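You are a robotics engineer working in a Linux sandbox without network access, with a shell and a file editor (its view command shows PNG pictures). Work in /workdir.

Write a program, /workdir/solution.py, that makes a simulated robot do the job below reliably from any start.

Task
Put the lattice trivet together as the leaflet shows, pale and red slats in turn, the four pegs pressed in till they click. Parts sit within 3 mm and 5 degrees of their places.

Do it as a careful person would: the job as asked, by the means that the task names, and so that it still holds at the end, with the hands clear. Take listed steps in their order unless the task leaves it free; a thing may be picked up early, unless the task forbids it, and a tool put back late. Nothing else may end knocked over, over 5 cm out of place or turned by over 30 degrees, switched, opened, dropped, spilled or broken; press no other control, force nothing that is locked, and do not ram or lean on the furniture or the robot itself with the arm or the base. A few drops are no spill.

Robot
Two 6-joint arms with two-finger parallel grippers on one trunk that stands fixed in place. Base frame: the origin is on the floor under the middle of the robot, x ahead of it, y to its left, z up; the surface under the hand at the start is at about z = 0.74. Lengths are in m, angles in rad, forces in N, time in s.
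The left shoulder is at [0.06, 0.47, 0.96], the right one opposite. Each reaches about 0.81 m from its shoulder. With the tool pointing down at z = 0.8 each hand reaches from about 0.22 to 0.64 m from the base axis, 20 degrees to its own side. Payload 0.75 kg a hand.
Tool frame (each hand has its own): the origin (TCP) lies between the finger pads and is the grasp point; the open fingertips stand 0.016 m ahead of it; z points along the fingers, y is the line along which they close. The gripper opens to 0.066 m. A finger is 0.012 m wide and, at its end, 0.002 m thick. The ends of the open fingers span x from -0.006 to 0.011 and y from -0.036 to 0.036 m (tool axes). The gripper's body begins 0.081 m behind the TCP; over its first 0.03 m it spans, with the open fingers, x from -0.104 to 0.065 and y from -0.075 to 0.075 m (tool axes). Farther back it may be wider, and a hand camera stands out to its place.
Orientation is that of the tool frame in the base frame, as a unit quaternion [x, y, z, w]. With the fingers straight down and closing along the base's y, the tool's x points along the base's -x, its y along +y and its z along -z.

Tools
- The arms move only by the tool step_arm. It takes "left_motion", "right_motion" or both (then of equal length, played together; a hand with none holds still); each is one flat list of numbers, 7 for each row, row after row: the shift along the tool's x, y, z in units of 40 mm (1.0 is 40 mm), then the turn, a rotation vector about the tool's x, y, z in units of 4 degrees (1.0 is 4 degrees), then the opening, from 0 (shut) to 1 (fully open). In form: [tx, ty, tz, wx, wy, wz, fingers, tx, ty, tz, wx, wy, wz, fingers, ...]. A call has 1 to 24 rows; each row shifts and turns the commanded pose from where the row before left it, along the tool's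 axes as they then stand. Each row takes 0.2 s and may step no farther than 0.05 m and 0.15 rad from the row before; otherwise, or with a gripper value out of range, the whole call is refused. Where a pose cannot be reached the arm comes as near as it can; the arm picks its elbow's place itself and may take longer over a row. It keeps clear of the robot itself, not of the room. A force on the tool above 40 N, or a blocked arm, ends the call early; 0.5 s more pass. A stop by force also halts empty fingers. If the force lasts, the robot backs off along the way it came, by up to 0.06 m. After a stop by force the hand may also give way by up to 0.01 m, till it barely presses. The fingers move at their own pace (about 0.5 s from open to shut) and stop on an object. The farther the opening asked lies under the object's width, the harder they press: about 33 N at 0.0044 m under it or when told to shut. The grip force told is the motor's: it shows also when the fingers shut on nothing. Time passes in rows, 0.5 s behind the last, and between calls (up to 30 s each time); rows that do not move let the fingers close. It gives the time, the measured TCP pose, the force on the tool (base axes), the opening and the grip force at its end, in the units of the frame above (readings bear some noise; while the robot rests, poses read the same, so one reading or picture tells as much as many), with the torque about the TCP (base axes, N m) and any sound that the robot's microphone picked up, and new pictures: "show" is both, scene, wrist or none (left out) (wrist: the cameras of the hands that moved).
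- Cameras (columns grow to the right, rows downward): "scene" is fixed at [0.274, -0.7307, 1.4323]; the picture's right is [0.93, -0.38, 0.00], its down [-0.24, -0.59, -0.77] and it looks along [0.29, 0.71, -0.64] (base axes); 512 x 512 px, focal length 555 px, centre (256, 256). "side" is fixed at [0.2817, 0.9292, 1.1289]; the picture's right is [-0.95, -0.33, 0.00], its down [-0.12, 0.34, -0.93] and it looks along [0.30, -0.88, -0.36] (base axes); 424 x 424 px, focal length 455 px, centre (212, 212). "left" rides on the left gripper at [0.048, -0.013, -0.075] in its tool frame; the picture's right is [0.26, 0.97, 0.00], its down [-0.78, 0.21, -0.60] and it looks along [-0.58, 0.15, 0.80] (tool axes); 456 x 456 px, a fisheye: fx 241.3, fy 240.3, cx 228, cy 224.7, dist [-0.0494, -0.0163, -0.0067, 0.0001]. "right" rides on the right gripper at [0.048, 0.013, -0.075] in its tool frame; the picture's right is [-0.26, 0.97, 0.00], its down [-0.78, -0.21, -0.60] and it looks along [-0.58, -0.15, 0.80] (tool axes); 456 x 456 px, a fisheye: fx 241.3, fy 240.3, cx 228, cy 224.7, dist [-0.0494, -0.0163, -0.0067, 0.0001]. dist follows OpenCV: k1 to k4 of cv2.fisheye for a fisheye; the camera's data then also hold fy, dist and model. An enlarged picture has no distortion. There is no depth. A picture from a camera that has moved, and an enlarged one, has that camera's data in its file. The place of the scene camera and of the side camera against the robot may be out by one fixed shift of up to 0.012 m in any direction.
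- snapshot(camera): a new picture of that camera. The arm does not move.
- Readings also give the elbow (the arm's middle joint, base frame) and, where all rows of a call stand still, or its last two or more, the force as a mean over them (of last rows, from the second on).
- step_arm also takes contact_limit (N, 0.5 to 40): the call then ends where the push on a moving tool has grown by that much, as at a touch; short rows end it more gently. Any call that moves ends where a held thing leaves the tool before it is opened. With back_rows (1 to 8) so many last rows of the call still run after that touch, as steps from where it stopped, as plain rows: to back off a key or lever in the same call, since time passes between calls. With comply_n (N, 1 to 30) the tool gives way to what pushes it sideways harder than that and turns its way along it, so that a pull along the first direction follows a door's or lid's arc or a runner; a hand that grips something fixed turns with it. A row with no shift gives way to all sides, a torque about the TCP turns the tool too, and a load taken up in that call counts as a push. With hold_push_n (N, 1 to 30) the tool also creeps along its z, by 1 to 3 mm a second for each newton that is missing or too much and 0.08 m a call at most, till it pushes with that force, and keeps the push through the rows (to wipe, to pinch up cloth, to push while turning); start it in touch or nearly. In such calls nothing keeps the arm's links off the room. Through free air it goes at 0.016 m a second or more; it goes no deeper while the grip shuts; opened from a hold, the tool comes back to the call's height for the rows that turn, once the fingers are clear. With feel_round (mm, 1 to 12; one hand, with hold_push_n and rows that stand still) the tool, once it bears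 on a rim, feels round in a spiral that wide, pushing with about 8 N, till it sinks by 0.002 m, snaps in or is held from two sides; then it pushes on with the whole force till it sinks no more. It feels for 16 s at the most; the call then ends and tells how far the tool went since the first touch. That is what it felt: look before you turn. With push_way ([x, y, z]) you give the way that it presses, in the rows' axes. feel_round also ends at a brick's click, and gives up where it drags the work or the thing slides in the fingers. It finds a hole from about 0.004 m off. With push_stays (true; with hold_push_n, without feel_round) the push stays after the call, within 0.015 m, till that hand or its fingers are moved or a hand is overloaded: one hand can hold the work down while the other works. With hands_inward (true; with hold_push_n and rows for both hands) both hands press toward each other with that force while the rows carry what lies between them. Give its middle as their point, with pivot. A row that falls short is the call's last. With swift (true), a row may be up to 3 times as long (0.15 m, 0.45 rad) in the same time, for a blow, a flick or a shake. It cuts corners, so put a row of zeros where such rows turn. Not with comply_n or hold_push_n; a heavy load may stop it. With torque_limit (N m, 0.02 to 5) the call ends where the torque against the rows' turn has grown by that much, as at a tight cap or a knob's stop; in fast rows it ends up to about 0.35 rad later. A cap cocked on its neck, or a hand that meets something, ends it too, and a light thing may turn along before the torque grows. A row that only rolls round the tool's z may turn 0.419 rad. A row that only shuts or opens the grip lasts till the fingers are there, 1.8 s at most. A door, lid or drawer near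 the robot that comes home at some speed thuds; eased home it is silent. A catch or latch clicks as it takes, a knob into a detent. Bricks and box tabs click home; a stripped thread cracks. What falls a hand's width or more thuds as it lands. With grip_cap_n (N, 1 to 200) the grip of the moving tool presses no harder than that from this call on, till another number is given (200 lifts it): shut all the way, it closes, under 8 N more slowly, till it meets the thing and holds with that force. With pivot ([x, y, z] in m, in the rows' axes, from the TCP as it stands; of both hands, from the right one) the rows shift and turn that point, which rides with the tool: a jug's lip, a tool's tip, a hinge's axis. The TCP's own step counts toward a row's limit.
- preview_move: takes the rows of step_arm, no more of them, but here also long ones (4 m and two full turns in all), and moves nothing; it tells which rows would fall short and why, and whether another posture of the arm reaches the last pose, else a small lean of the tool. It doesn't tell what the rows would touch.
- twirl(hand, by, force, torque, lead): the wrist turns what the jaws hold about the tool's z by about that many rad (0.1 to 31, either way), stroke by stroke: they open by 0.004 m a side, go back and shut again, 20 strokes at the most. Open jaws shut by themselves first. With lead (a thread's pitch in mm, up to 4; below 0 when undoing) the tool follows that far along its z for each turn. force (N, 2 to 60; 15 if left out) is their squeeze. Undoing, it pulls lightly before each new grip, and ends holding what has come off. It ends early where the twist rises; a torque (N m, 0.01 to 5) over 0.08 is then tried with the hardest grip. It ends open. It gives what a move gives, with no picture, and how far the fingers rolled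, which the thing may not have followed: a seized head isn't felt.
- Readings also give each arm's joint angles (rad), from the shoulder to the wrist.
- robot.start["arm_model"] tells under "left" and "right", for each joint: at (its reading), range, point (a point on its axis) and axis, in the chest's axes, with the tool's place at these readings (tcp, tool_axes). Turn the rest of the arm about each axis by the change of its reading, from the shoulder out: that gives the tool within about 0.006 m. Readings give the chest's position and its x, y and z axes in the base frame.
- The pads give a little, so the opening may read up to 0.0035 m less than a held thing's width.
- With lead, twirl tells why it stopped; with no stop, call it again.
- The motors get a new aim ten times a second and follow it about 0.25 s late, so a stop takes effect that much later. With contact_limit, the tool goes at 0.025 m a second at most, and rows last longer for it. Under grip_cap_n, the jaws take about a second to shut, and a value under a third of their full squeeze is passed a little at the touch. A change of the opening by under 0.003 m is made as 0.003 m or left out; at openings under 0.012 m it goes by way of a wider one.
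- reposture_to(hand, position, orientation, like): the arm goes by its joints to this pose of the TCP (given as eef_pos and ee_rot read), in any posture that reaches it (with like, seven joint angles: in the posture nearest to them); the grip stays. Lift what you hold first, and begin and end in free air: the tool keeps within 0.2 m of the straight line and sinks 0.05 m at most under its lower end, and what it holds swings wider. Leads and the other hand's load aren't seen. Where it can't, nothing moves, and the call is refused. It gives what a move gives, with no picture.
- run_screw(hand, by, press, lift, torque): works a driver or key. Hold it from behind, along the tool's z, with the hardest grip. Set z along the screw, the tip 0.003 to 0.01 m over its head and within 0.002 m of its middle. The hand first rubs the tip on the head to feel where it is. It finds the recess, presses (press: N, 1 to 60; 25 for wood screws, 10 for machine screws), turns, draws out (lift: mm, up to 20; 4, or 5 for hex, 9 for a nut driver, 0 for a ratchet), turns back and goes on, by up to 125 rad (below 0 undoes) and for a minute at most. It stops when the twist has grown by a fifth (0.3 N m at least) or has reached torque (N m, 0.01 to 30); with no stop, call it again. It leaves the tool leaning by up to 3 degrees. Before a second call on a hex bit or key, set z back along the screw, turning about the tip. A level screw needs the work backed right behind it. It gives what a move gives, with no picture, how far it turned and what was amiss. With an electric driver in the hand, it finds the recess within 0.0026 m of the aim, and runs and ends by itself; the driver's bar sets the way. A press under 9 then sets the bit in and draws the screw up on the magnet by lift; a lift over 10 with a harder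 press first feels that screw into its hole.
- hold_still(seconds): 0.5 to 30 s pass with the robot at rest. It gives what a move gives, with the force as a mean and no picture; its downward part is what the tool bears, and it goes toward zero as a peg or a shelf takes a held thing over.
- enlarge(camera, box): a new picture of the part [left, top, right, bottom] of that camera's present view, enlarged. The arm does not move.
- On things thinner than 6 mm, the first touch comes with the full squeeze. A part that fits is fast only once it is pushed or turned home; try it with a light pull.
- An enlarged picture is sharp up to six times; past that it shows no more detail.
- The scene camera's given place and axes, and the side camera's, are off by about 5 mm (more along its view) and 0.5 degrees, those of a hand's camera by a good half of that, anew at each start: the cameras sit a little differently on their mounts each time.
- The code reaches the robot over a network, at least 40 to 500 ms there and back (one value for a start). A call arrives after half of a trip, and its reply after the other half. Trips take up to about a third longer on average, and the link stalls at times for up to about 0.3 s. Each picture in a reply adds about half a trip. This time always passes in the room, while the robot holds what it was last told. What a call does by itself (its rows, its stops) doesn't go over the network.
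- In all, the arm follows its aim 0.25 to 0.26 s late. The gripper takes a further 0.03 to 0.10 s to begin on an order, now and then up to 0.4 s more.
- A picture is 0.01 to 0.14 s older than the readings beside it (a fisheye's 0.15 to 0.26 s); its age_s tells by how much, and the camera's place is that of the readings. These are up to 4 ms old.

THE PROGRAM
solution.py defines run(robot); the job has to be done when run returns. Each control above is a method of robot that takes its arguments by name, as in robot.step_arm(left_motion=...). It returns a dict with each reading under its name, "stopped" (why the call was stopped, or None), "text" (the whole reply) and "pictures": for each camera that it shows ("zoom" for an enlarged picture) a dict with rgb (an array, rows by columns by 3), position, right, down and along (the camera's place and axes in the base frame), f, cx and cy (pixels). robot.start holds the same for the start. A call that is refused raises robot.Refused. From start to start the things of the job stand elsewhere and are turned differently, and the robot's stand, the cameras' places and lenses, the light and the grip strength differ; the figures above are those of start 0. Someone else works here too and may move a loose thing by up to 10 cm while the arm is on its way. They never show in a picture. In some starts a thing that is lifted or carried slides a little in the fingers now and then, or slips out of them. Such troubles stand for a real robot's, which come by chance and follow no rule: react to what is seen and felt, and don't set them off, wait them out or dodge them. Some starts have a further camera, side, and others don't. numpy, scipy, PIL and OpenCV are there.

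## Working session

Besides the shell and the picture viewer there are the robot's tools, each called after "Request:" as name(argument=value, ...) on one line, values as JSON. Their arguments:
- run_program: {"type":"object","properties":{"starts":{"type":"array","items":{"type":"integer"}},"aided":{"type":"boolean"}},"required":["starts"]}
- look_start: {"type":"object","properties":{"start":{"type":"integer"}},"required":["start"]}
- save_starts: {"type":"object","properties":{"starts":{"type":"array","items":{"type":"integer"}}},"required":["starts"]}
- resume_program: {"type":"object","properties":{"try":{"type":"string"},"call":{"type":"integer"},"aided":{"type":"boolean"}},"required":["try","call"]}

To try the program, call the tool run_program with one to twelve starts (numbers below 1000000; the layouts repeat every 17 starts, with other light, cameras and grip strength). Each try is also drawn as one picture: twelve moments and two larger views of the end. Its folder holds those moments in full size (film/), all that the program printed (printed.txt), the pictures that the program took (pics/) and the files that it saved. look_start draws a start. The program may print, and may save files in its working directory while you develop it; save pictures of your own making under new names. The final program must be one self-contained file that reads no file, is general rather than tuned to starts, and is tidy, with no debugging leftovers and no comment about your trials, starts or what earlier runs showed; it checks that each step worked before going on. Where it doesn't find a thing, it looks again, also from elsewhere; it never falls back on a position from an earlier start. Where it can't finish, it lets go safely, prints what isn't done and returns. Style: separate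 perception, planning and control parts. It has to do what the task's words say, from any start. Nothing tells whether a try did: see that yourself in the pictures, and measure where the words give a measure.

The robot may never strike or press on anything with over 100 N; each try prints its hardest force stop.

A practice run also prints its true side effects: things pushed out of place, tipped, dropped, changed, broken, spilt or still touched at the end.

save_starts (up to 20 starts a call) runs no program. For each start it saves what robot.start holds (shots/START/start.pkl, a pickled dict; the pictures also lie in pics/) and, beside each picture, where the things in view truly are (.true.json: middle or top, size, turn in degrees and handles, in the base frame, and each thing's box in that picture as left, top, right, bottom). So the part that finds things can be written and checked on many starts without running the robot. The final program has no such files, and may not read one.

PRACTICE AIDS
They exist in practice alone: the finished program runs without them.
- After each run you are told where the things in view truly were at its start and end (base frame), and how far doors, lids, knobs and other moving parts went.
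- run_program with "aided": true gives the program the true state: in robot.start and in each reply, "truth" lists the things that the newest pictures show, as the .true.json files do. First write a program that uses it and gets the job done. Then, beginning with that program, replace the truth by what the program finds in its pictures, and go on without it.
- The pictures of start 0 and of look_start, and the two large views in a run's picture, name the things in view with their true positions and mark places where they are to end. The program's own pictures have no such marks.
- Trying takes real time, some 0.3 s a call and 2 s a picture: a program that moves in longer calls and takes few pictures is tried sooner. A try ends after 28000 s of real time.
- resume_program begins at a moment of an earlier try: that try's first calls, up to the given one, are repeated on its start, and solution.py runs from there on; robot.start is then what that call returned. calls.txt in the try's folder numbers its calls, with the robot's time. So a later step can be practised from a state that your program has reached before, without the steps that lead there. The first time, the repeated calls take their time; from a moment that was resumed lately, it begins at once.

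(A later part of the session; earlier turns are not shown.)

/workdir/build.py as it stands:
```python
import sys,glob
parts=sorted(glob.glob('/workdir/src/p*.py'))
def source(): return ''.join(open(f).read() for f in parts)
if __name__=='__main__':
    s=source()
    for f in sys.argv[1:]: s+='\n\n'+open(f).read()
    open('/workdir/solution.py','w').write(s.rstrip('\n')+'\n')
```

```bash
cd /workdir; cat src/p5_arm.py src/p3_calib.py
```

```text
# =============================================================================
# Control: one arm
# =============================================================================

FAST, SLOW = 0.04, 0.002
EMPTY_GAP = 0.004


class Link:
    """The robot, and the readings that it gave last."""

    def __init__(self, robot):
        self.robot, self.reply = robot, robot.start

    def call(self, control, **arguments):
        try:
            self.reply = {**self.reply, **getattr(self.robot, control)(**arguments)}
        except self.robot.Refused as refusal:
            raise Trouble(f"{control} was refused: {refusal}") from None
        return self.reply

    def heard(self, sound):
        return any(line.startswith("heard") and sound in line for line in self.reply["text"].splitlines())


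class Arm:
    """Moves one arm to true poses, making up for its joints' offsets, sag and friction."""

    FRICTION = np.array([2.4, 5.8, 6.3, 2.2, 2.9, 2.8]) * 1e-3
    SLACK = np.array([0.5, 1.5, 1.5, 1.5, 2.0, 1.5]) * 1e-3
    COMPLIANCE = np.array([3.2, 3.2, 3.2, 15, 15, 15]) * 1e-3
    ROW_SHIFT, ROW_TURN, MOST_ROWS = 0.04, 4 * DEG, 24

    def __init__(self, link, side):
        self.link, self.side = link, side
        self.nominal = self.kinematics = Kinematics(side)
        self.lens = Lens(link.reply["pictures"][side])
        self.mount = inverse(self.read_tool) @ camera_pose(link.reply["pictures"][side])
        self.command = self.aim = self.joints
        self.ways = np.zeros(6)
        self.reset_trim()
        self.opening = 1.0
        self.load = self.table_colour = None

    def reading(self, name):
        return np.array(self.link.reply[f"{self.side}_{name}"])

    @property
    def read_tool(self):
        return pose(Rotation.from_quat(self.reading("ee_rot")).as_matrix(), self.reading("eef_pos"))

    @property
    def joints(self):
        return self.nominal.joints(self.read_tool)

    @property
    def tool(self):
        return self.kinematics.tool(self.joints)

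    @property
    def gap(self):
        return float(self.reading("finger_gap"))

    @property
    def force(self):
        return self.reading("wrist_force")

    @property
    def held(self):
        """The load in the base frame."""
        return Thing(self.load.shape, self.tool @ self.load.pose)

    @property
    def bulk(self):
        """The hand, the forearm and the load, as things in the other arm's way."""
        forearm = self.kinematics.links(self.joints)[0] @ spin(Y, self.joints[2])
        return [Thing(hand_for(self.gap), self.tool), Thing(FOREARM_BULK, forearm)] + ([self.held] if self.load else [])

    def picture(self, calibrated=True):
        return Picture(self, self.link.call("snapshot", camera=self.side)["pictures"][self.side], calibrated)

    def close_up(self, points):
        """An enlarged picture of these points."""
        pixels = self.lens.project(apply(inverse(self.tool @ self.mount), points))
        size = int(np.clip(np.ptp(pixels, axis=0).max() + 30, 80, self.lens.size))
        corner = np.clip((pixels.min(0) + pixels.max(0) - size) / 2, 0, self.lens.size - size).astype(int)
        reply = self.link.call("enlarge", camera=self.side, box=np.r_[corner, corner + size].tolist())
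        return Picture(self, reply["pictures"]["zoom"])

    def check_hold(self):
        if self.load and self.gap < EMPTY_GAP:
            raise Trouble(f"the {self.load.shape.name} has left the {self.side} hand")

    def reset_trim(self):
        """Forgets what was learnt about each joint's sag and friction, which change with the posture."""
        self.trim, self.trim_doubt = np.zeros((6, 2)), np.tile(np.diag([0.002, 0.0015]) ** 2, (6, 1, 1))

    def lead(self, joints):
        """How far the command has to be ahead of joints that move in their present ways."""
        load = self.kinematics.shoulder_load(joints)
        sag = np.array([0, 0.002 + 0.0032 * load, 0.0055, 0, 0, 0])
        return self.ways * (self.FRICTION + [0, 0.002 * load, 0, 0, 0, 0] + self.trim[:, 1]) - sag + self.trim[:, 0]

    def reposture(self, command):
        """Goes by the joints to a posture in free air; this also makes the command known."""
        goal = self.nominal.tool(command)
        self.link.call("reposture_to", hand=self.side, position=goal[:3, 3].tolist(),
                       orientation=Rotation.from_matrix(goal[:3, :3]).as_quat().tolist(),
                       like=np.insert(command, 2, 0).tolist())
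        self.command = command
        self.check_hold()

    def lose_track(self):
        """Takes the command to lie where the arm has come to rest."""
        self.ways = np.zeros(6)
        self.reset_trim()
        self.command = self.joints + self.lead(self.joints)

    def send(self, commands, still=1, **options):
        """Plays joint commands as rows; tells whether they ran to their end."""
        poses = self.nominal.tool(np.array([self.command] + list(commands) + list(commands[-1:]) * still))
        steps = twist_of(inverse(poses[:-1]) @ poses[1:])
        rows = np.c_[steps[:, 3:] / self.ROW_SHIFT, steps[:, :3] / self.ROW_TURN, np.full(len(steps), self.opening)]
        self.command = commands[-1]
        for batch in np.array_split(rows, -(-len(rows) // self.MOST_ROWS)):
            if self.link.call("step_arm", **{self.side + "_motion": batch.ravel().tolist()}, **options)["stopped"]:
                self.lose_track()
                self.check_hold()
                return False
        self.check_hold()
        return True

    def rows_between(self, start, end, pace):
        """Joint commands from start to end that move the tool by at most pace each."""
        tools = self.nominal.tool(np.linspace(start, end, 9))
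        steps = twist_of(inverse(tools[:-1]) @ tools[1:])
        count = 8 * max(norm(steps[:, 3:]).max() / pace, norm(steps[:, :3]).max() / min(0.135, 6 * pace))
        return list(np.linspace(start, end, int(count) + 2)[1:])

    def follow(self, path, pace=FAST, **options):
        """Moves through true joint postures."""
        joints, commands = self.joints, [self.command]
        for goal in path:
            moving = np.abs(goal - joints) > np.where((goal - joints) * self.ways > 0, 0, self.SLACK)
            self.ways = np.where(moving, np.sign(goal - joints), self.ways)
            commands += self.rows_between(commands[-1], joints + self.lead(joints), max(pace, 2 * SLOW))[:-1]
            joints = np.where(moving, goal, joints)
            commands += self.rows_between(commands[-1], joints + self.lead(joints), pace)
        self.aim = joints
        return self.send(commands[1:], **options)

    def line(self, goal, pace=FAST / 2, **options):
        """Moves the tool straight to a pose."""
        step = twist_of(inverse(self.tool) @ goal)
        count = int(max(norm(step[3:]) / 0.015, norm(step[:3]) / 0.1)) + 1
        tools = between(self.tool, goal, np.arange(1, count + 1) / count)
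        return self.follow(self.kinematics.joints(tools), pace, **options)

    def ease(self, goal):
        """Moves slowly through free air to a pose, and learns from how far each joint misses."""
        if self.line(goal, SLOW):
            effects = np.c_[np.ones(6), self.ways]
            spreads = (self.trim_doubt @ effects[..., None])[..., 0]
            gains = spreads / ((spreads * effects).sum(1, keepdims=True) + 0.0004 ** 2)
            self.trim += gains * np.clip(self.aim - self.joints, -0.02, 0.02)[:, None]
            self.trim_doubt += 0.0005 ** 2 * np.eye(2) - gains[..., None] * spreads[:, None]
            note('   ease', (self.tool - goal)[:3, 3] * 1000, (self.joints - self.aim) * 1000, self.ways.astype(int))

    def settle(self, goal):
        """Eases to a pose till the tool stands plumb with it."""
        for _ in range(4):
            self.ease(goal)
            if norm((self.tool - goal)[:3, 3] * [1, 1, 0.5]) < 0.8 * MM:
                break

    def bear_down(self, tool, force):
        """Presses straight down with a force, keeping the hand plumb over a tool pose."""
        goal = self.kinematics.joints(shift((self.tool - tool)[2, 3] * Z) @ tool)
        levers = (self.kinematics.tool(goal + MM * np.eye(6)) - self.kinematics.tool(goal))[:, 2, 3] / MM
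        self.ways = np.where(np.abs(levers) > 0.03, -np.sign(levers), self.ways)
        self.trim[:, 0] += 0.6 * (goal - self.joints)
        command = goal + self.lead(goal) - force * self.COMPLIANCE * levers
        return self.send(self.rows_between(self.command, command, SLOW), still=2)

    def grip(self, gap, **options):
        """Opens or shuts the fingers towards a gap."""
        self.opening = float(np.clip(gap / FULL_OPENING, 0, 1))
        self.send([self.command], **options)


# =============================================================================
# Perception: calibrating the arms
# =============================================================================

def locate_camera(arm, pictures):
    """The camera's pose in the tool frame, from the open fingertips in its pictures."""
    blend = Picture(arm, dict(pictures[0].data, rgb=np.median([picture.rgb for picture in pictures], 0)))
    blend.usable[:] = 1
    camera = arm.mount[:3, 3]
    guess = Thing(Fingertips(arm.gap, camera), arm.tool @ shift(camera))
    tips = fit_edges([blend], guess, 9, (0.004,) * 6)
    return shift(camera) @ inverse(tips.pose) @ blend.pose if tips.score > 0.6 else arm.mount


class Sighting:
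    """The frame as one picture showed it, while it stood at its stay'th place."""

    JOINT_DOUBT = 0.001

    def __init__(self, picture, frame, stay):
        self.arm, self.joints, self.stay = picture.arm, picture.joints, stay
        self.in_camera = inverse(picture.pose) @ frame.pose
        tools = self.arm.kinematics.tool(self.joints + self.JOINT_DOUBT * np.eye(6))
        swings = twist_of(inverse(frame.pose) @ tools @ self.arm.mount @ self.in_camera)
        covariance = 2 * np.linalg.inv(frame.information + np.eye(6)) + swings.T @ swings + 2e-8 * np.eye(6)
        self.weight = np.linalg.cholesky(np.linalg.inv(covariance)).T

    @property
    def pose(self):
        return self.arm.kinematics.tool(self.joints) @ self.arm.mount @ self.in_camera


def solve_calibration(arms, sightings, stays):
    """The arms' corrected kinematics, the frame's last place, and how far each sighting can be trusted."""
    doubt = np.array([15, 8, 8, 50, 30, 30, 4, 5, 4, 4, 2, 1.5, 4, 4, 4, 1, 1, 1.5]) * 1e-3
    stay_of = np.unique(stays, return_inverse=True)[1]
    arm_of = np.array([arms.index(sighting.arm) for sighting in sightings])
    joints, in_camera, weights = [np.array([getattr(sighting, name) for sighting in sightings])
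                                  for name in ("joints", "in_camera", "weight")]

    def unpack(values):
        models = [Kinematics(arm.side, part * doubt) for arm, part in zip(arms, values[:36].reshape(2, 18))]
        x, y, yaw = values[36:].reshape(-1, 3).T
        return models, flat_pose(x, y, TABLE + FRAME_HEIGHT, yaw)

    def misfits(values):
        models, places = unpack(values)
        cameras = np.zeros((len(sightings), 4, 4))
        for i, arm in enumerate(arms):
            cameras[arm_of == i] = models[i].tool(joints[arm_of == i]) @ arm.mount
        return (weights @ twist_of(inverse(places[stay_of]) @ cameras @ in_camera)[..., None])[..., 0]

    def residuals(values, trust):
        return np.r_[(misfits(values) * trust[:, None]).ravel(), values[:36]]

    lasts = {stay: sighting.pose for stay, sighting in zip(stay_of, sightings)}
    values = np.r_[np.zeros(36), np.ravel([[*where[:2, 3], yaw_of(where)] for where in lasts.values()])]
    trust = np.ones(len(sightings))
    for limit in (30, 10, 5, 4):
        values = least_squares(residuals, values, args=(trust,), loss="soft_l1", f_scale=2, x_scale="jac",
                               max_nfev=8).x
        trust = 1 / (1 + (norm(misfits(values)) / limit) ** 4)
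    models, places = unpack(values)
    return models, places[-1], 1 / (1 + (norm(misfits(values)) / 7) ** 4)


def calibrate(arms, sightings):
    """Corrects the arms' kinematics, allowing for one unseen move of the frame; gives its place and the trust."""
    stays = np.array([sighting.stay for sighting in sightings])
    solution = solve_calibration(arms, sightings, stays)
    if (solution[2][stays == stays[-1]] < 0.5).sum() > 1:
        splits = [stays + (np.arange(len(stays)) >= at) for at in np.flatnonzero(stays == stays[-1])[1:]]
        other, split = max(((solve_calibration(arms, sightings, split), split) for split in splits),
                           key=lambda option: option[0][2].sum())
        if other[2].sum() > solution[2].sum() + 1.3:
            solution = other
            for sighting, stay in zip(sightings, split):
                sighting.stay = stay
    for arm, model in zip(arms, solution[0]):
        arm.kinematics = model
    return solution[1:]
```

Request:
run_program(starts=[1,2,3,4,5,6,8,9,10,11,13,14])

```text
start 1: the program ran to its end; ended at 1975 s after 976 calls; force stops 0; side effects: tee was pushed out of place; picture: runs/039_start1/film.png
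truly, at the start (base frame, m): trivet frame middle [0.539, -0.002, 0.752], turned 15.0 degrees; long dark runner middle [0.535, 0.201, 0.76], turned 0.0 degrees; long dark runner middle [0.535, 0.245, 0.76], turned 0.0 degrees; long dark runner middle [0.535, 0.289, 0.76], turned 0.0 degrees; pale slat middle [0.4, -0.278, 0.763], turned -95.0 degrees; red slat middle [0.537, -0.29, 0.763], turned -95.0 degrees; pale slat middle [0.446, -0.282, 0.763], turned -95.0 degrees; red slat middle [0.583, -0.295, 0.763], turned -95.0 degrees; pale slat middle [0.486, -0.351, 0.763], turned -80.0 degrees; end bar middle [0.55, 0.339, 0.756], turned -90.0 degrees; end bar middle [0.655, -0.323, 0.756], turned -30.0 degrees; brass peg middle [0.414, 0.38, 0.757], turned -107.0 degrees; brass peg middle [0.52, 0.395, 0.77], turned 90.0 degrees; brass peg middle [0.555, 0.448, 0.747], turned 121.0 degrees; brass peg middle [0.697, 0.379, 0.757], turned -141.0 degrees; slat board middle [0.534, -0.29, 0.745], turned -95.0 degrees
truly, at the end (base frame, m): trivet frame middle [0.371, 0.005, 0.752], turned -15.0 degrees; long dark runner middle [0.371, 0.005, 0.755], turned -15.0 degrees; long dark runner middle [0.359, -0.039, 0.755], turned -15.0 degrees; long dark runner middle [0.383, 0.048, 0.755], turned -15.0 degrees; pale slat middle [0.454, -0.017, 0.761], turned 75.0 degrees; red slat middle [0.412, -0.006, 0.761], turned 75.0 degrees; pale slat middle [0.288, 0.027, 0.761], turned -105.0 degrees; red slat middle [0.329, 0.016, 0.761], turned -105.0 degrees; pale slat middle [0.371, 0.005, 0.761], turned -105.0 degrees; end bar middle [0.245, 0.038, 0.771], turned 165.0 degrees; end bar middle [0.496, -0.028, 0.771], turned -14.0 degrees; brass peg middle [0.262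, 0.104, 0.769], turned 1.0 degrees; brass peg middle [0.479, -0.094, 0.77], turned 47.0 degrees; brass peg middle [0.228, -0.028, 0.77], turned 75.0 degrees; yellow t-shirt middle [0.66, -0.565, 0.765], its own corners (two of the hem, then the upper outer ends) [[0.588, -0.53, 0.741], [0.666, -0.511, 0.755], [0.683, -0.635, 0.741], [0.608, -0.462, 0.743]], the middle of its top edge [0.766, -0.589, 0.742], 23% lying open; runner board middle [0.551, 0.297, 0.759], turned -90.0 degrees
Trying again: the end bar has left the right hand.
Trying again: the peg does not go into its place.
The trivet is put together.
clock 1975 calls 976 cpu 161

start 2: the program ran to its end; ended at 2235 s after 1036 calls; force stops 0; side effects: none; picture: runs/039_start2/film.png
truly, at the start (base frame, m): trivet frame middle [0.502, 0.071, 0.752], turned 13.0 degrees; long dark runner middle [0.48, 0.239, 0.76], turned -173.0 degrees; long dark runner middle [0.557, 0.305, 0.76], turned 1.0 degrees; long dark runner middle [0.535, 0.339, 0.76], turned 0.0 degrees; pale slat middle [0.381, -0.26, 0.763], turned -103.0 degrees; red slat middle [0.536, -0.23, 0.763], turned -89.0 degrees; pale slat middle [0.444, -0.232, 0.763], turned -89.0 degrees; red slat middle [0.576, -0.188, 0.763], turned 90.0 degrees; pale slat middle [0.49, -0.219, 0.763], turned 106.0 degrees; end bar middle [0.619, 0.392, 0.756], turned -97.0 degrees; end bar middle [0.7, -0.281, 0.756], turned 126.0 degrees; brass peg middle [0.434, 0.369, 0.757], turned -114.0 degrees; brass peg middle [0.52, 0.445, 0.77], turned 90.0 degrees; brass peg middle [0.763, 0.467, 0.747], turned -172.0 degrees; brass peg middle [0.683, 0.447, 0.757], turned -80.0 degrees; slat board middle [0.533, -0.23,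 0.745], turned -89.0 degrees
truly, at the end (base frame, m): trivet frame middle [0.392, 0.113, 0.752], turned -3.0 degrees; long dark runner middle [0.392, 0.113, 0.755], turned 177.0 degrees; long dark runner middle [0.389, 0.068, 0.755], turned -3.0 degrees; long dark runner middle [0.394, 0.157, 0.755], turned -3.0 degrees; pale slat middle [0.392, 0.113, 0.761], turned 87.0 degrees; red slat middle [0.349, 0.115, 0.761], turned 87.0 degrees; pale slat middle [0.306, 0.117, 0.761], turned 87.0 degrees; red slat middle [0.435, 0.11, 0.761], turned 87.0 degrees; pale slat middle [0.478, 0.108, 0.761], turned -93.0 degrees; end bar middle [0.262, 0.119, 0.771], turned 177.0 degrees; end bar middle [0.521, 0.106, 0.771], turned 177.0 degrees; brass peg middle [0.266, 0.188, 0.77], turned 43.0 degrees; brass peg middle [0.525, 0.173, 0.77], turned -50.0 degrees; brass peg middle [0.518, 0.038, 0.77], turned 102.0 degrees; brass peg middle [0.258, 0.052, 0.77], turned -149.0 degrees; runner board middle [0.547, 0.343, 0.759], turned -92.0 degrees
Trying again: the runner does not go into its place.
Trying again: the peg has left the left hand.
Trying again: the peg does not go into its place.
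Trying again: the fingers missed their hold.
The trivet is put together.
clock 2235 calls 1036 cpu 168

start 3: the program ran to its end; ended at 2238 s after 1057 calls; force stops 0; side effects: none; picture: runs/039_start3/film.png
truly, at the start (base frame, m): trivet frame middle [0.556, 0.058, 0.752], turned -177.0 degrees; long dark runner middle [0.417, 0.2, 0.76], turned 174.0 degrees; long dark runner middle [0.527, 0.242, 0.76], turned -2.0 degrees; long dark runner middle [0.528, 0.286, 0.76], turned -2.0 degrees; pale slat middle [0.376, -0.302, 0.761], turned -68.0 degrees; red slat middle [0.403, -0.159, 0.746], turned 179.0 degrees; pale slat middle [0.577, -0.396, 0.763], turned -4.0 degrees; red slat middle [0.694, -0.263, 0.763], turned 14.0 degrees; pale slat middle [0.507, -0.297, 0.763], turned -90.0 degrees; end bar middle [0.545, 0.335, 0.756], turned -92.0 degrees; end bar middle [0.704, -0.33, 0.756], turned 84.0 degrees; brass peg middle [0.376, 0.376, 0.753], turned 168.0 degrees; brass peg middle [0.517, 0.392, 0.77], turned 88.0 degrees; brass peg middle [0.641, 0.422, 0.752], turned 96.0 degrees; brass peg middle [0.736, 0.39, 0.747], turned 32.0 degrees; runner board middle [0.543, 0.293, 0.759], turned -92.0 degrees
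truly, at the end (base frame, m): trivet frame middle [0.37, 0.004, 0.752], turned 165.0 degrees; long dark runner middle [0.359, -0.039, 0.755], turned -15.0 degrees; long dark runner middle [0.382, 0.048, 0.755], turned -15.0 degrees; long dark runner middle [0.37, 0.004, 0.755], turned 165.0 degrees; pale slat middle [0.453, -0.019, 0.761], turned -105.0 degrees; red slat middle [0.329, 0.015, 0.761], turned 76.0 degrees; pale slat middle [0.37, 0.004, 0.761], turned 75.0 degrees; red slat middle [0.412, -0.007, 0.761], turned 75.0 degrees; pale slat middle [0.287, 0.027, 0.761], turned -105.0 degrees; end bar middle [0.245, 0.038, 0.771], turned -15.0 degrees; end bar middle [0.496, -0.03, 0.771], turned 165.0 degrees; brass peg middle [0.478, -0.095, 0.769], turned 122.0 degrees; brass peg middle [0.227, -0.027, 0.769], turned 68.0 degrees; brass peg middle [0.263, 0.104, 0.77], turned -162.0 degrees; brass peg middle [0.731, 0.381, 0.747], turned -41.0 degrees; napkin middle [0.689, 0.549, 0.756], its own corners [[0.663, 0.52, 0.741], [0.609, 0.561, 0.756], [0.655, 0.655, 0.742], [0.78, 0.483, 0.741]], 30% lying open
Trying again: the runner does not go into its place.
Trying again: the pale slat is not where it was.
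Trying again: no way to hand the peg over.
Trying again: the peg does not go into its place.
Trying again: no peg can be made out.
Trying again: the peg is not where it was.
Trying again: the peg is not where it was.
Trying again: the fingers missed their hold.
Trying again: the peg is not where it was.
ABORT troubles
clock 2238 calls 1057 cpu 184

start 4: the program ran to its end; ended at 2455 s after 1172 calls; force stops 0; side effects: triv peg0 is still touched; picture: runs/039_start4/film.png
truly, at the start (base frame, m): trivet frame middle [0.449, 0.009, 0.752], turned 147.0 degrees; long dark runner middle [0.694, 0.285, 0.76], turned -91.0 degrees; long dark runner middle [0.535, 0.245, 0.76], turned 0.0 degrees; long dark runner middle [0.535, 0.289, 0.76], turned 0.0 degrees; pale slat middle [0.415, -0.297, 0.763], turned -90.0 degrees; red slat middle [0.553, -0.297, 0.763], turned -90.0 degrees; pale slat middle [0.461, -0.297, 0.763], turned -90.0 degrees; red slat middle [0.585, -0.27, 0.763], turned 92.0 degrees; pale slat middle [0.506, -0.228, 0.763], turned -93.0 degrees; end bar middle [0.55, 0.339, 0.756], turned -90.0 degrees; end bar middle [0.719, -0.327, 0.756], turned -131.0 degrees; brass peg middle [0.377, 0.396, 0.752], turned -173.0 degrees; brass peg middle [0.455, 0.195, 0.757], turned 79.0 degrees; brass peg middle [0.576, 0.468, 0.747], turned 172.0 degrees; brass peg middle [0.545, 0.439, 0.747], turned -26.0 degrees; slat board middle [0.55, -0.297, 0.745], turned -90.0 degrees
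truly, at the end (base frame, m): trivet frame middle [0.349, 0.007, 0.752], turned 114.0 degrees; long dark runner middle [0.308, -0.012, 0.755], turned -66.0 degrees; long dark runner middle [0.391, 0.024, 0.755], turned -66.0 degrees; long dark runner middle [0.349, 0.006, 0.755], turned -66.0 degrees; pale slat middle [0.315, 0.085, 0.761], turned 24.0 degrees; red slat middle [0.332, 0.046, 0.761], turned 24.0 degrees; pale slat middle [0.384, -0.073, 0.761], turned 24.0 degrees; red slat middle [0.367, -0.033, 0.761], turned 24.0 degrees; pale slat middle [0.349, 0.006, 0.761], turned 24.0 degrees; end bar middle [0.297, 0.126, 0.771], turned -66.0 degrees; end bar middle [0.403, -0.119, 0.771], turned -72.0 degrees; brass peg middle [0.468, -0.086, 0.835], turned 85.0 degrees; brass peg middle [0.234, 0.098, 0.769], turned 69.0 degrees; brass peg middle [0.339, -0.14, 0.77], turned 157.0 degrees; brass peg middle [0.359, 0.153, 0.769], turned 171.0 degrees; slat board middle [0.55, -0.297, 0.745], turned -90.0 degrees
Trying again: the red slat lies the other way up.
Trying again: the end bar is not where it was.
Trying again: the peg is not where it was.
Trying again: the peg does not go into its place.
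Trying again: the peg does not go into its place.
Trying again: the peg does not go into its place.
ABORT troubles
clock 2455 calls 1172 cpu 178

start 5: the program ran to its end; ended at 1615 s after 832 calls; force stops 0; side effects: none; picture: runs/039_start5/film.png
truly, at the start (base frame, m): trivet frame middle [0.523, -0.034, 0.752], turned 168.0 degrees; long dark runner middle [0.535, 0.151, 0.76], turned 0.0 degrees; long dark runner middle [0.535, 0.195, 0.76], turned 0.0 degrees; long dark runner middle [0.601, 0.241, 0.76], turned -173.0 degrees; pale slat middle [0.415, -0.347, 0.763], turned -90.0 degrees; red slat middle [0.553, -0.347, 0.763], turned -90.0 degrees; pale slat middle [0.461, -0.347, 0.763], turned -90.0 degrees; red slat middle [0.603, -0.324, 0.763], turned 77.0 degrees; pale slat middle [0.406, -0.234, 0.763], turned 5.0 degrees; end bar middle [0.55, 0.289, 0.756], turned -90.0 degrees; end bar middle [0.722, -0.342, 0.755], turned 65.0 degrees; brass peg middle [0.359, 0.291, 0.747], turned 166.0 degrees; brass peg middle [0.52, 0.345, 0.77], turned 90.0 degrees; brass peg middle [0.546, 0.42, 0.747], turned -60.0 degrees; brass peg middle [0.681, 0.382, 0.748], turned 166.0 degrees; runner board middle [0.55, 0.247, 0.759], turned -90.0 degrees
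truly, at the end (base frame, m): trivet frame middle [0.394, -0.001, 0.752], turned 144.0 degrees; long dark runner middle [0.421, 0.036, 0.755], turned -36.0 degrees; long dark runner middle [0.395, -0.001, 0.755], turned -36.0 degrees; long dark runner middle [0.368, -0.037, 0.755], turned 144.0 degrees; pale slat middle [0.325, 0.05, 0.761], turned 54.0 degrees; red slat middle [0.36, 0.025, 0.761], turned -126.0 degrees; pale slat middle [0.395, 0.0, 0.761], turned -126.0 degrees; red slat middle [0.43, -0.026, 0.761], turned 54.0 degrees; pale slat middle [0.464, -0.051, 0.761], turned 54.0 degrees; end bar middle [0.289, 0.075, 0.771], turned -36.0 degrees; end bar middle [0.498, -0.078, 0.771], turned 144.0 degrees; brass peg middle [0.365, 0.293, 0.747], turned -146.0 degrees; brass peg middle [0.521, 0.345, 0.77], turned 90.0 degrees; brass peg middle [0.539, -0.022, 0.769], turned 114.0 degrees; brass peg middle [0.68, 0.382, 0.747], turned 174.0 degrees; runner board middle [0.551, 0.247, 0.759], turned -90.0 degrees
Trying again: the runner does not go into its place.
Trying again: no end bar can be made out.
Trying again: the peg is not where it was.
Trying again: the fingers missed their hold.
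Trying again: the fingers missed their hold.
Trying again: the fingers missed their hold.
ABORT troubles
clock 1615 calls 832 cpu 158

start 6: the program ran to its end; ended at 2062 s after 857 calls; force stops 0; side effects: none; picture: runs/039_start6/film.png
truly, at the start (base frame, m): trivet frame middle [0.507, -0.011, 0.752], turned 23.0 degrees; long dark runner middle [0.484, 0.158, 0.746], turned 1.0 degrees; long dark runner middle [0.535, 0.245, 0.76], turned 0.0 degrees; long dark runner middle [0.535, 0.289, 0.76], turned 0.0 degrees; pale slat middle [0.415, -0.297, 0.763], turned -90.0 degrees; red slat middle [0.553, -0.297, 0.763], turned -90.0 degrees; pale slat middle [0.461, -0.297, 0.763], turned -90.0 degrees; red slat middle [0.614, -0.262, 0.763], turned -98.0 degrees; pale slat middle [0.507, -0.297, 0.763], turned -90.0 degrees; end bar middle [0.55, 0.339, 0.756], turned -90.0 degrees; end bar middle [0.718, -0.346, 0.755], turned -27.0 degrees; brass peg middle [0.34, 0.254, 0.747], turned 55.0 degrees; brass peg middle [0.52, 0.395, 0.77], turned 90.0 degrees; brass peg middle [0.696, 0.411, 0.757], turned -108.0 degrees; brass peg middle [0.583, 0.368, 0.757], turned -130.0 degrees; runner board middle [0.55, 0.297, 0.759], turned -90.0 degrees
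truly, at the end (base frame, m): trivet frame middle [0.385, -0.008, 0.752], turned -16.0 degrees; long dark runner middle [0.372, -0.051, 0.755], turned -17.0 degrees; long dark runner middle [0.398, 0.035, 0.755], turned -17.0 degrees; long dark runner middle [0.385, -0.008, 0.755], turned 163.0 degrees; pale slat middle [0.303, 0.016, 0.761], turned 73.0 degrees; red slat middle [0.344, 0.004, 0.761], turned -107.0 degrees; pale slat middle [0.467, -0.033, 0.761], turned 73.0 degrees; red slat middle [0.426, -0.021, 0.761], turned -107.0 degrees; pale slat middle [0.385, -0.008, 0.761], turned -107.0 degrees; end bar middle [0.26, 0.029, 0.771], turned 164.0 degrees; end bar middle [0.51, -0.045, 0.771], turned -17.0 degrees; brass peg middle [0.279, 0.094, 0.77], turned 31.0 degrees; brass peg middle [0.529, 0.02, 0.77], turned 180.0 degrees; brass peg middle [0.491, -0.11, 0.77], turned -11.0 degrees; brass peg middle [0.241, -0.037, 0.769], turned 88.0 degrees; yellow t-shirt middle [0.67, -0.532, 0.772], its own corners (two of the hem, then the upper outer ends) [[0.588, -0.53, 0.742], [0.664, -0.512, 0.741], [0.685, -0.633, 0.741], [0.608, -0.462, 0.743]], the middle of its top edge [0.761, -0.587, 0.742], 17% lying open
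Trying again: the runner is not where it was.
Trying again: no way to hand the peg over.
The trivet is put together.
clock 2062 calls 857 cpu 162

start 8: the program ran to its end; ended at 2204 s after 1001 calls; force stops 1, the hardest at 43 N; side effects: triv peg2 is still touched; picture: runs/039_start8/film.png
truly, at the start (base frame, m): trivet frame middle [0.5, 0.051, 0.752], turned 73.0 degrees; long dark runner middle [0.535, 0.251, 0.76], turned 0.0 degrees; long dark runner middle [0.611, 0.3, 0.76], turned 175.0 degrees; long dark runner middle [0.535, 0.339, 0.76], turned 0.0 degrees; pale slat middle [0.415, -0.247, 0.763], turned -90.0 degrees; red slat middle [0.419, -0.15, 0.763], turned -178.0 degrees; pale slat middle [0.461, -0.247, 0.763], turned -90.0 degrees; red slat middle [0.599, -0.247, 0.763], turned -90.0 degrees; pale slat middle [0.507, -0.247, 0.763], turned -90.0 degrees; end bar middle [0.55, 0.389, 0.756], turned -90.0 degrees; end bar middle [0.689, -0.298, 0.756], turned 24.0 degrees; brass peg middle [0.414, 0.453, 0.757], turned 103.0 degrees; brass peg middle [0.667, 0.389, 0.757], turned -95.0 degrees; brass peg middle [0.706, 0.446, 0.757], turned -5.0 degrees; brass peg middle [0.672, 0.493, 0.747], turned -134.0 degrees; runner board middle [0.55, 0.347, 0.759], turned -90.0 degrees
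truly, at the end (base frame, m): trivet frame middle [0.339, 0.043, 0.752], turned 108.0 degrees; long dark runner middle [0.296, 0.029, 0.755], turned -71.0 degrees; long dark runner middle [0.381, 0.057, 0.755], turned 108.0 degrees; long dark runner middle [0.339, 0.043, 0.755], turned -71.0 degrees; pale slat middle [0.311, 0.125, 0.761], turned 18.0 degrees; red slat middle [0.352, 0.002, 0.761], turned -162.0 degrees; pale slat middle [0.338, 0.043, 0.761], turned 18.0 degrees; red slat middle [0.325, 0.084, 0.761], turned -162.0 degrees; pale slat middle [0.366, -0.038, 0.761], turned -162.0 degrees; end bar middle [0.298, 0.167, 0.771], turned -72.0 degrees; end bar middle [0.386, -0.083, 0.771], turned 102.0 degrees; brass peg middle [0.233, 0.145, 0.769], turned 17.0 degrees; brass peg middle [0.362, 0.188, 0.769], turned -12.0 degrees; brass peg middle [0.442, -0.058, 0.829], turned 78.0 degrees; brass peg middle [0.672, 0.493, 0.747], turned -134.0 degrees; slat board middle [0.55, -0.247, 0.745], turned -90.0 degrees
Trying again: the fingers missed their hold.
Trying again: the peg does not go into its place.
Trying again: the peg does not go into its place.
Trying again: the peg does not go into its place.
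ABORT troubles
clock 2204 calls 1001 cpu 153

start 9: the program ran to its end; ended at 1427 s after 664 calls; force stops 0; side effects: none; picture: runs/039_start9/film.png
truly, at the start (base frame, m): trivet frame middle [0.548, 0.012, 0.752], turned 166.0 degrees; long dark runner middle [0.585, 0.201, 0.76], turned 0.0 degrees; long dark runner middle [0.585, 0.245, 0.76], turned 0.0 degrees; long dark runner middle [0.585, 0.289, 0.76], turned 0.0 degrees; pale slat middle [0.524, -0.183, 0.763], turned -8.0 degrees; red slat middle [0.598, -0.295, 0.763], turned -92.0 degrees; pale slat middle [0.5, -0.321, 0.763], turned 78.0 degrees; red slat middle [0.641, -0.315, 0.763], turned 77.0 degrees; pale slat middle [0.552, -0.293, 0.763], turned -92.0 degrees; end bar middle [0.6, 0.339, 0.756], turned -90.0 degrees; end bar middle [0.763, -0.334, 0.755], turned 112.0 degrees; brass peg middle [0.443, 0.445, 0.747], turned 62.0 degrees; brass peg middle [0.57, 0.395, 0.77], turned 90.0 degrees; brass peg middle [0.637, 0.442, 0.747], turned -146.0 degrees; brass peg middle [0.773, 0.397, 0.752], turned -45.0 degrees; runner board middle [0.6, 0.297, 0.759], turned -90.0 degrees
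truly, at the end (base frame, m): trivet frame middle [0.392, 0.005, 0.752], turned 127.0 degrees; long dark runner middle [0.428, 0.031, 0.755], turned -53.0 degrees; long dark runner middle [0.392, 0.004, 0.755], turned -53.0 degrees; long dark runner middle [0.356, -0.023, 0.755], turned -53.0 degrees; pale slat middle [0.392, 0.004, 0.761], turned 37.0 degrees; red slat middle [0.418, -0.03, 0.761], turned -143.0 degrees; pale slat middle [0.443, -0.064, 0.761], turned -143.0 degrees; red slat middle [0.366, 0.038, 0.761], turned 37.0 degrees; pale slat middle [0.34, 0.073, 0.761], turned -143.0 degrees; end bar middle [0.315, 0.107, 0.771], turned -53.0 degrees; end bar middle [0.763, -0.334, 0.755], turned 112.0 degrees; brass peg middle [0.443, 0.445, 0.747], turned 62.0 degrees; brass peg middle [0.57, 0.395, 0.77], turned 90.0 degrees; brass peg middle [0.637, 0.442, 0.747], turned -146.0 degrees; brass peg middle [0.774, 0.397, 0.752], turned -37.0 degrees; slat board middle [0.595, -0.295, 0.745], turned -92.0 degrees
Trying again: no end bar can be made out.
Trying again: no end bar can be made out.
Trying again: no end bar can be made out.
ABORT troubles
clock 1426 calls 664 cpu 124

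start 10: the program ran to its end; ended at 2255 s after 1157 calls; force stops 0; side effects: none; picture: runs/039_start10/film.png
truly, at the start (base frame, m): trivet frame middle [0.503, 0.001, 0.752], turned 17.0 degrees; long dark runner middle [0.517, 0.203, 0.76], turned -4.0 degrees; long dark runner middle [0.552, 0.239, 0.76], turned -2.0 degrees; long dark runner middle [0.523, 0.291, 0.76], turned -4.0 degrees; pale slat middle [0.487, -0.33, 0.763], turned -93.0 degrees; red slat middle [0.547, -0.318, 0.763], turned -102.0 degrees; pale slat middle [0.392, -0.247, 0.763], turned -114.0 degrees; red slat middle [0.595, -0.298, 0.763], turned -90.0 degrees; pale slat middle [0.552, -0.187, 0.763], turned -170.0 degrees; end bar middle [0.541, 0.34, 0.756], turned -94.0 degrees; end bar middle [0.708, -0.309, 0.756], turned -59.0 degrees; brass peg middle [0.47, 0.471, 0.747], turned 84.0 degrees; brass peg middle [0.526, 0.365, 0.757], turned -116.0 degrees; brass peg middle [0.665, 0.446, 0.747], turned -47.0 degrees; brass peg middle [0.553, 0.474, 0.747], turned -134.0 degrees; runner board middle [0.538, 0.298, 0.759], turned -94.0 degrees
truly, at the end (base frame, m): trivet frame middle [0.387, 0.111, 0.752], turned 35.0 degrees; long dark runner middle [0.387, 0.111, 0.755], turned 35.0 degrees; long dark runner middle [0.412, 0.074, 0.755], turned 35.0 degrees; long dark runner middle [0.361, 0.148, 0.755], turned 35.0 degrees; pale slat middle [0.457, 0.16, 0.761], turned 125.0 degrees; red slat middle [0.351, 0.087, 0.761], turned 125.0 degrees; pale slat middle [0.387, 0.111, 0.761], turned 125.0 degrees; red slat middle [0.422, 0.136, 0.761], turned -55.0 degrees; pale slat middle [0.316, 0.062, 0.761], turned -55.0 degrees;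 end bar middle [0.28, 0.037, 0.771], turned 35.0 degrees; end bar middle [0.494, 0.185, 0.771], turned 35.0 degrees; brass peg middle [0.455, 0.241, 0.77], turned -11.0 degrees; brass peg middle [0.532, 0.129, 0.77], turned -55.0 degrees; brass peg middle [0.319, -0.019, 0.769], turned -85.0 degrees; brass peg middle [0.241, 0.092, 0.769], turned 65.0 degrees; runner board middle [0.521, 0.371, 0.759], turned -104.0 degrees
Trying again: the runner is not where it was.
Trying again: the peg can't be gripped where it lies.
Trying again: the peg can't be gripped where it lies.
Trying again: the peg does not go into its place.
Trying again: the left arm was stopped on its way: stopped in row 5 (left hand): the arm was blocked; the commanded pose is now the measured one.
Trying again: the fingers missed their hold.
Trying again: the frame has been moved.
The trivet is put together.
clock 2255 calls 1157 cpu 194

start 11: the program ran to its end; ended at 2435 s after 1027 calls; force stops 0; side effects: none; picture: runs/039_start11/film.png
truly, at the start (base frame, m): trivet frame middle [0.49, -0.058, 0.752], turned -173.0 degrees; long dark runner middle [0.535, 0.151, 0.76], turned 0.0 degrees; long dark runner middle [0.535, 0.195, 0.76], turned 0.0 degrees; long dark runner middle [0.535, 0.239, 0.76], turned 0.0 degrees; pale slat middle [0.353, -0.325, 0.746], turned 83.0 degrees; red slat middle [0.544, -0.35, 0.763], turned -93.0 degrees; pale slat middle [0.452, -0.345, 0.763], turned -93.0 degrees; red slat middle [0.59, -0.352, 0.763], turned -93.0 degrees; pale slat middle [0.503, -0.317, 0.763], turned -107.0 degrees; end bar middle [0.533, 0.294, 0.756], turned 89.0 degrees; end bar middle [0.674, -0.401, 0.756], turned 161.0 degrees; brass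 peg middle [0.414, 0.306, 0.757], turned -23.0 degrees; brass peg middle [0.543, 0.12, 0.752], turned -80.0 degrees; brass peg middle [0.707, 0.404, 0.747], turned -81.0 degrees; brass peg middle [0.579, 0.427, 0.747], turned -64.0 degrees; runner board middle [0.55, 0.247, 0.759], turned -90.0 degrees
truly, at the end (base frame, m): trivet frame middle [0.368, -0.013, 0.752], turned 149.0 degrees; long dark runner middle [0.369, -0.012, 0.755], turned -31.0 degrees; long dark runner middle [0.345, -0.051, 0.755], turned -31.0 degrees; long dark runner middle [0.392, 0.026, 0.755], turned -31.0 degrees; pale slat middle [0.295, 0.032, 0.761], turned -121.0 degrees; red slat middle [0.332, 0.01, 0.761], turned -121.0 degrees; pale slat middle [0.369, -0.012, 0.761], turned -121.0 degrees; red slat middle [0.406, -0.035, 0.761], turned -121.0 degrees; pale slat middle [0.442, -0.057, 0.761], turned -121.0 degrees; end bar middle [0.257, 0.055, 0.771], turned 149.0 degrees; end bar middle [0.479, -0.08, 0.771], turned 148.0 degrees; brass peg middle [0.515, -0.022, 0.77], turned 134.0 degrees; brass peg middle [0.222, -0.003, 0.769], turned 0.0 degrees; brass peg middle [0.444, -0.138, 0.781], turned 120.0 degrees; brass peg middle [0.292, 0.113, 0.769], turned -63.0 degrees; slat board middle [0.541, -0.35, 0.745], turned -93.0 degrees
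Trying again: the pale slat does not go into its place.
Trying again: no way to hand the peg over.
Trying again: the peg does not go into its place.
ABORT clock
clock 2435 calls 1027 cpu 170

start 13: the program ran to its end; ended at 1230 s after 649 calls; force stops 0; side effects: none; picture: runs/039_start13/film.png
truly, at the start (base frame, m): trivet frame middle [0.539, -0.047, 0.752], turned -11.0 degrees; long dark runner middle [0.568, 0.183, 0.76], turned 174.0 degrees; long dark runner middle [0.535, 0.245, 0.76], turned 0.0 degrees; long dark runner middle [0.535, 0.289, 0.76], turned 0.0 degrees; pale slat middle [0.381, -0.28, 0.762], turned 137.0 degrees; red slat middle [0.55, -0.278, 0.763], turned 102.0 degrees; pale slat middle [0.458, -0.31, 0.763], turned -90.0 degrees; red slat middle [0.596, -0.31, 0.763], turned -90.0 degrees; pale slat middle [0.504, -0.31, 0.763], turned -90.0 degrees; end bar middle [0.55, 0.339, 0.756], turned -90.0 degrees; end bar middle [0.719, -0.363, 0.755], turned -71.0 degrees; brass peg middle [0.394, 0.393, 0.757], turned 145.0 degrees; brass peg middle [0.528, 0.425, 0.747], turned -174.0 degrees; brass peg middle [0.675, 0.393, 0.757], turned -64.0 degrees; brass peg middle [0.589, 0.456, 0.747], turned 82.0 degrees; runner board middle [0.55, 0.297, 0.759], turned -90.0 degrees
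truly, at the end (base frame, m): trivet frame middle [0.404, -0.008, 0.752], turned -43.0 degrees; long dark runner middle [0.435, 0.025, 0.755], turned 137.0 degrees; long dark runner middle [0.374, -0.041, 0.755], turned -43.0 degrees; long dark runner middle [0.404, -0.008, 0.755], turned -43.0 degrees; pale slat middle [0.342, 0.051, 0.761], turned 47.0 degrees; red slat middle [0.436, -0.037, 0.761], turned -133.0 degrees; pale slat middle [0.467, -0.066, 0.761], turned 47.0 degrees; red slat middle [0.373, 0.021, 0.761], turned -133.0 degrees; pale slat middle [0.404, -0.008, 0.761], turned 47.0 degrees; end bar middle [0.31, 0.082, 0.771], turned 137.0 degrees; end bar middle [0.719, -0.363, 0.755], turned -71.0 degrees; brass peg middle [0.395, 0.394, 0.757], turned 99.0 degrees; brass peg middle [0.527, 0.427, 0.747], turned 143.0 degrees; brass peg middle [0.675, 0.393, 0.757], turned -64.0 degrees; brass peg middle [0.589, 0.456, 0.747], turned 82.0 degrees; slat board middle [0.547, -0.31, 0.745], turned -90.0 degrees
Trying again: no end bar can be made out.
Trying again: no end bar can be made out.
Trying again: no end bar can be made out.
ABORT troubles
clock 1230 calls 649 cpu 125

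start 14: the program ran to its end; ended at 2199 s after 980 calls; force stops 0; side effects: triv peg1 is still touched; picture: runs/039_start14/film.png
truly, at the start (base frame, m): trivet frame middle [0.494, -0.069, 0.752], turned 4.0 degrees; long dark runner middle [0.535, 0.151, 0.76], turned 0.0 degrees; long dark runner middle [0.535, 0.195, 0.76], turned 0.0 degrees; long dark runner middle [0.535, 0.239, 0.76], turned 0.0 degrees; pale slat middle [0.401, -0.331, 0.763], turned -89.0 degrees; red slat middle [0.539, -0.33, 0.763], turned -89.0 degrees; pale slat middle [0.447, -0.331, 0.763], turned -89.0 degrees; red slat middle [0.616, -0.379, 0.763], turned 84.0 degrees; pale slat middle [0.496, -0.41, 0.763], turned -74.0 degrees; end bar middle [0.55, 0.289, 0.756], turned -90.0 degrees; end bar middle [0.708, -0.369, 0.755], turned -151.0 degrees; brass peg middle [0.411, 0.305, 0.757], turned -50.0 degrees; brass peg middle [0.52, 0.345, 0.77], turned 90.0 degrees; brass peg middle [0.556, 0.414, 0.747], turned -20.0 degrees; brass peg middle [0.643, 0.38, 0.747], turned -158.0 degrees; runner board middle [0.55, 0.247, 0.759], turned -90.0 degrees
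truly, at the end (base frame, m): trivet frame middle [0.389, -0.005, 0.752], turned -36.0 degrees; long dark runner middle [0.416, 0.031, 0.755], turned -36.0 degrees; long dark runner middle [0.39, -0.005, 0.755], turned 144.0 degrees; long dark runner middle [0.363, -0.041, 0.755], turned -36.0 degrees; pale slat middle [0.459, -0.056, 0.761], turned -127.0 degrees; red slat middle [0.424, -0.031, 0.761], turned 53.0 degrees; pale slat middle [0.32, 0.046, 0.761], turned 53.0 degrees; red slat middle [0.355, 0.021, 0.761], turned 53.0 degrees; pale slat middle [0.39, -0.005, 0.761], turned -126.0 degrees; end bar middle [0.284, 0.072, 0.771], turned -36.0 degrees; end bar middle [0.495, -0.082, 0.771], turned -37.0 degrees; brass peg middle [0.244, 0.017, 0.769], turned -7.0 degrees; brass peg middle [0.523, 0.345, 0.819], turned 91.0 degrees; brass peg middle [0.325, 0.127, 0.769], turned 25.0 degrees; brass peg middle [0.464, -0.129, 0.783], turned 133.0 degrees; runner board middle [0.551, 0.247, 0.759], turned -90.0 degrees
Trying again: the runner has left the left hand.
Trying again: the runner does not go into its place.
Trying again: the runner does not go into its place.
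Trying again: the red slat has left the right hand.
Trying again: the end bar is not where it was.
Trying again: the peg does not click in.
Trying again: the peg is not where it was.
Trying again: the fingers missed their hold.
Trying again: no way to hand the peg over.
ABORT troubles
clock 2198 calls 980 cpu 179
```

```bash
cd /workdir; ls runs | tail -14; cat dev/lib.py | head -80; cat dev/nn.py
```

```text
037_start12
038_start12
039_start1
039_start10
039_start11
039_start13
039_start14
039_start2
039_start3
039_start4
039_start5
039_start6
039_start8
039_start9
import sys,pickle,glob,time; sys.path.insert(0,'/workdir')
import build
def note(*a,**k):
    if VERBOSE[0]: print(*a)
VERBOSE=[True]
open('/tmp/SRC.py','w').write(build.source()); exec(compile(build.source(),'/tmp/SRC.py','exec'))
from PIL import Image
np.set_printoptions(precision=2,suppress=True,linewidth=200)
def mont(ims,nc,out='pics/m.png',scale=1):
    ims=[np.dstack([i]*3) if i.ndim==2 else i for i in ims]
    h=max(i.shape[0] for i in ims); w=max(i.shape[1] for i in ims)
    W=np.zeros((h*((len(ims)+nc-1)//nc),w*nc,3),np.uint8)
    for k,i in enumerate(ims): W[k//nc*h:k//nc*h+i.shape[0],k%nc*w:k%nc*w+i.shape[1]]=np.clip(i,0,255)
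    if scale!=1: W=cv2.resize(W,None,fx=scale,fy=scale,interpolation=cv2.INTER_AREA if scale<1 else cv2.INTER_CUBIC)
    Image.fromarray(W).save('/workdir/'+out)
S10=[0,2,3,4,6,7,9,13,15,16]
def d10(s): return pickle.load(open(f'/workdir/runs/010_start{s}/log.pkl','rb'))
class FakeRobot: pass
def fake_arms(s):
    R=FakeRobot(); R.start=pickle.load(open(f'/workdir/shots/{s}/start.pkl','rb'))
    return {k:Arm(Link(R),k) for k in('left','right')}
def pic_of(arms,d,cal=True):
    a=arms[d['side']]; a.link.reply=d['r']; return Picture(a,d['pic'],cal)
def draw(p,things,scale=1,around=(),im=None):
    im=cv2.resize(p.rgb if im is None else im,None,fx=scale,fy=scale,interpolation=cv2.INTER_CUBIC).copy()
    for t in things:
        e=EdgeSamples(p,t.shape,t.pose,around)
        for (u,v),pol in zip(e.pixels*scale,e.polarity): im[max(0,int(v-.5)):int(v+1.5),max(0,int(u-.5)):int(u+1.5)]=(0,0,255) if pol else (0,200,0)
    return im
def align(where,ref):
    return where@spin(Z,np.pi) if where[:3,0]@ref[:3,0]<0 else where
def cal10(s,D=None,verbose=False,only=None):
    D=D or d10(s); arms=fake_arms(s); F=pickle.load(open('/workdir/dev/frames10.pkl','rb'))[s]; S=[]; ref=None
    for k,a in arms.items(): a.mount=locate_camera(a,[pic_of(arms,d,False) for d in D['log'] if d['side']==k][:9])
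    for k,side,q,T,info,sc,seen in F:
        if only and not only(k,side): continue
        p=pic_of(arms,D['log'][k],False); w=p.pose@T
        if norm(w[:2,3]-[.5,0])>.2: continue
        if ref is None: ref=w
        if w[:3,0]@ref[:3,0]<0:
            w=w@spin(Z,np.pi); A=np.diag([-1,-1,1,-1,-1,1.]); info=A@info@A
        f=Thing(FRAME,w); f.information=info
        S.append(Sighting(p,f,int(s==3 and np.linalg.norm(w[:2,3]-[.517,-.034])<.045)))
    t=time.time(); places,mis=calibrate(list(arms.values()),S)
    if verbose:
        tf=[t for t in D['truth'] if 'frame' in t['name']][0]
        print(s,round(time.time()-t,2),'frame err',(places[0][:2,3]-tf['centre'][:2])*1000,round(wrap(yaw_of(places[0])-tf['yaw']*DEG,np.pi)/DEG,1),'mis',np.round(mis).astype(int))
        for a in arms.values(): print('   ',np.r_[a.kinematics.offsets,twist_of(inverse(a.nominal.base)@a.kinematics.base),twist_of(inverse(a.nominal.hand)@a.kinematics.hand)].__mul__(1000).round(1))
        E=np.array([twist_of(inverse(places[x.stay])@x.pose) for x,m in zip(S,mis) if m<6]); print('    rms',E.std(0)*1000)
    return D,arms,places,S
SH={'long dark runner':RUNNER,'pale slat':PALE_SLAT,'red slat':RED_SLAT,'end bar':END_BAR,'brass peg':PEG}
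def true_things(truth,only_flat=True):
    out=[]
    for t in truth:
        if t['name'] in SH and (not only_flat or (t['tilt']==0 and t['name']!='brass peg')):
            x=Thing(SH[t['name']],flat_pose(*t['centre'],t['yaw']*DEG+(np.pi/2 if t['name']=='end bar' else 0))); x.tilt=t['tilt']; out.append(x)
    return out
def load_cal(s):
    arms=fake_arms(s); c,places=pickle.load(open('/workdir/dev/cal10.pkl','rb'))[s]
    for k,a in arms.items(): a.kinematics.__dict__; a.kinematics=Kinematics(k); a.kinematics.__dict__.update(c[k][0]); a.mount=c[k][1]
    return d10(s),arms,places
exec(open('/workdir/dev/truth.py').read())
import json
def shot_truth(s):
    th={}
    for f in glob.glob(f'/workdir/shots/{s}/pics/*.true.json'):
        for t in json.load(open(f))['things']: th[(t['name'],tuple(t['centre']))]=t
    return list(th.values())
def top_view(sc,extra=(),scale=1):
    im=np.dstack([sc.table*60]*3).astype(np.uint8).copy()
    col={'dark':(150,90,60),'pale':(255,255,200),'red':(255,0,0),'brass':(255,220,0),'grey':(100,200,255),'wood':(120,120,120),'cloth':(200,0,200)}
    for t in sc.things()+list(extra):
        c=(t.points[:,1::-1]-MAP_CORNER[::-1])/MAP_CELL
        cv2.polylines(im,[cv2.convexHull(np.round(c).astype(np.int32))],True,col[t.shape.material])
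    return im[::-1,::-1][30:370,70:630].copy()
SHAPES={s.name:s for s in (FRAME,RUNNER,PALE_SLAT,RED_SLAT,END_BAR,PEG,BOARD,HOLDER,LEAFLET)}
class FakeArm:
    def __init__(s,d):
        s.side,s.joints,s.mount,s.gap=d['side'],d['joints'],d['mount'],d['gap']; s.kinematics=Kinematics(s.side); s.kinematics.__dict__.update(d['kin']); s.tool=s.kinematics.tool(s.joints); s.lens=Lens(d['data'])
def unpack(d):
from lib import *
run=sys.argv[1]; ims=[]; ns=[int(n) for n in sys.argv[2:] if n.isdigit()]
for n in ns:
    p,T=noted(run,n); im=draw(p,[] if 'raw' in sys.argv else T,2); im=im[100:800,100:800].copy() if 'crop' in sys.argv else im; cv2.putText(im,str(n),(10,50),0,1.6,(255,255,255),3); ims.append(im)
mont(ims,4 if len(ims) in(4,7,8) or len(ims)>9 else min(3,len(ims)),scale=.5 if len(ims)>2 else .8)
```

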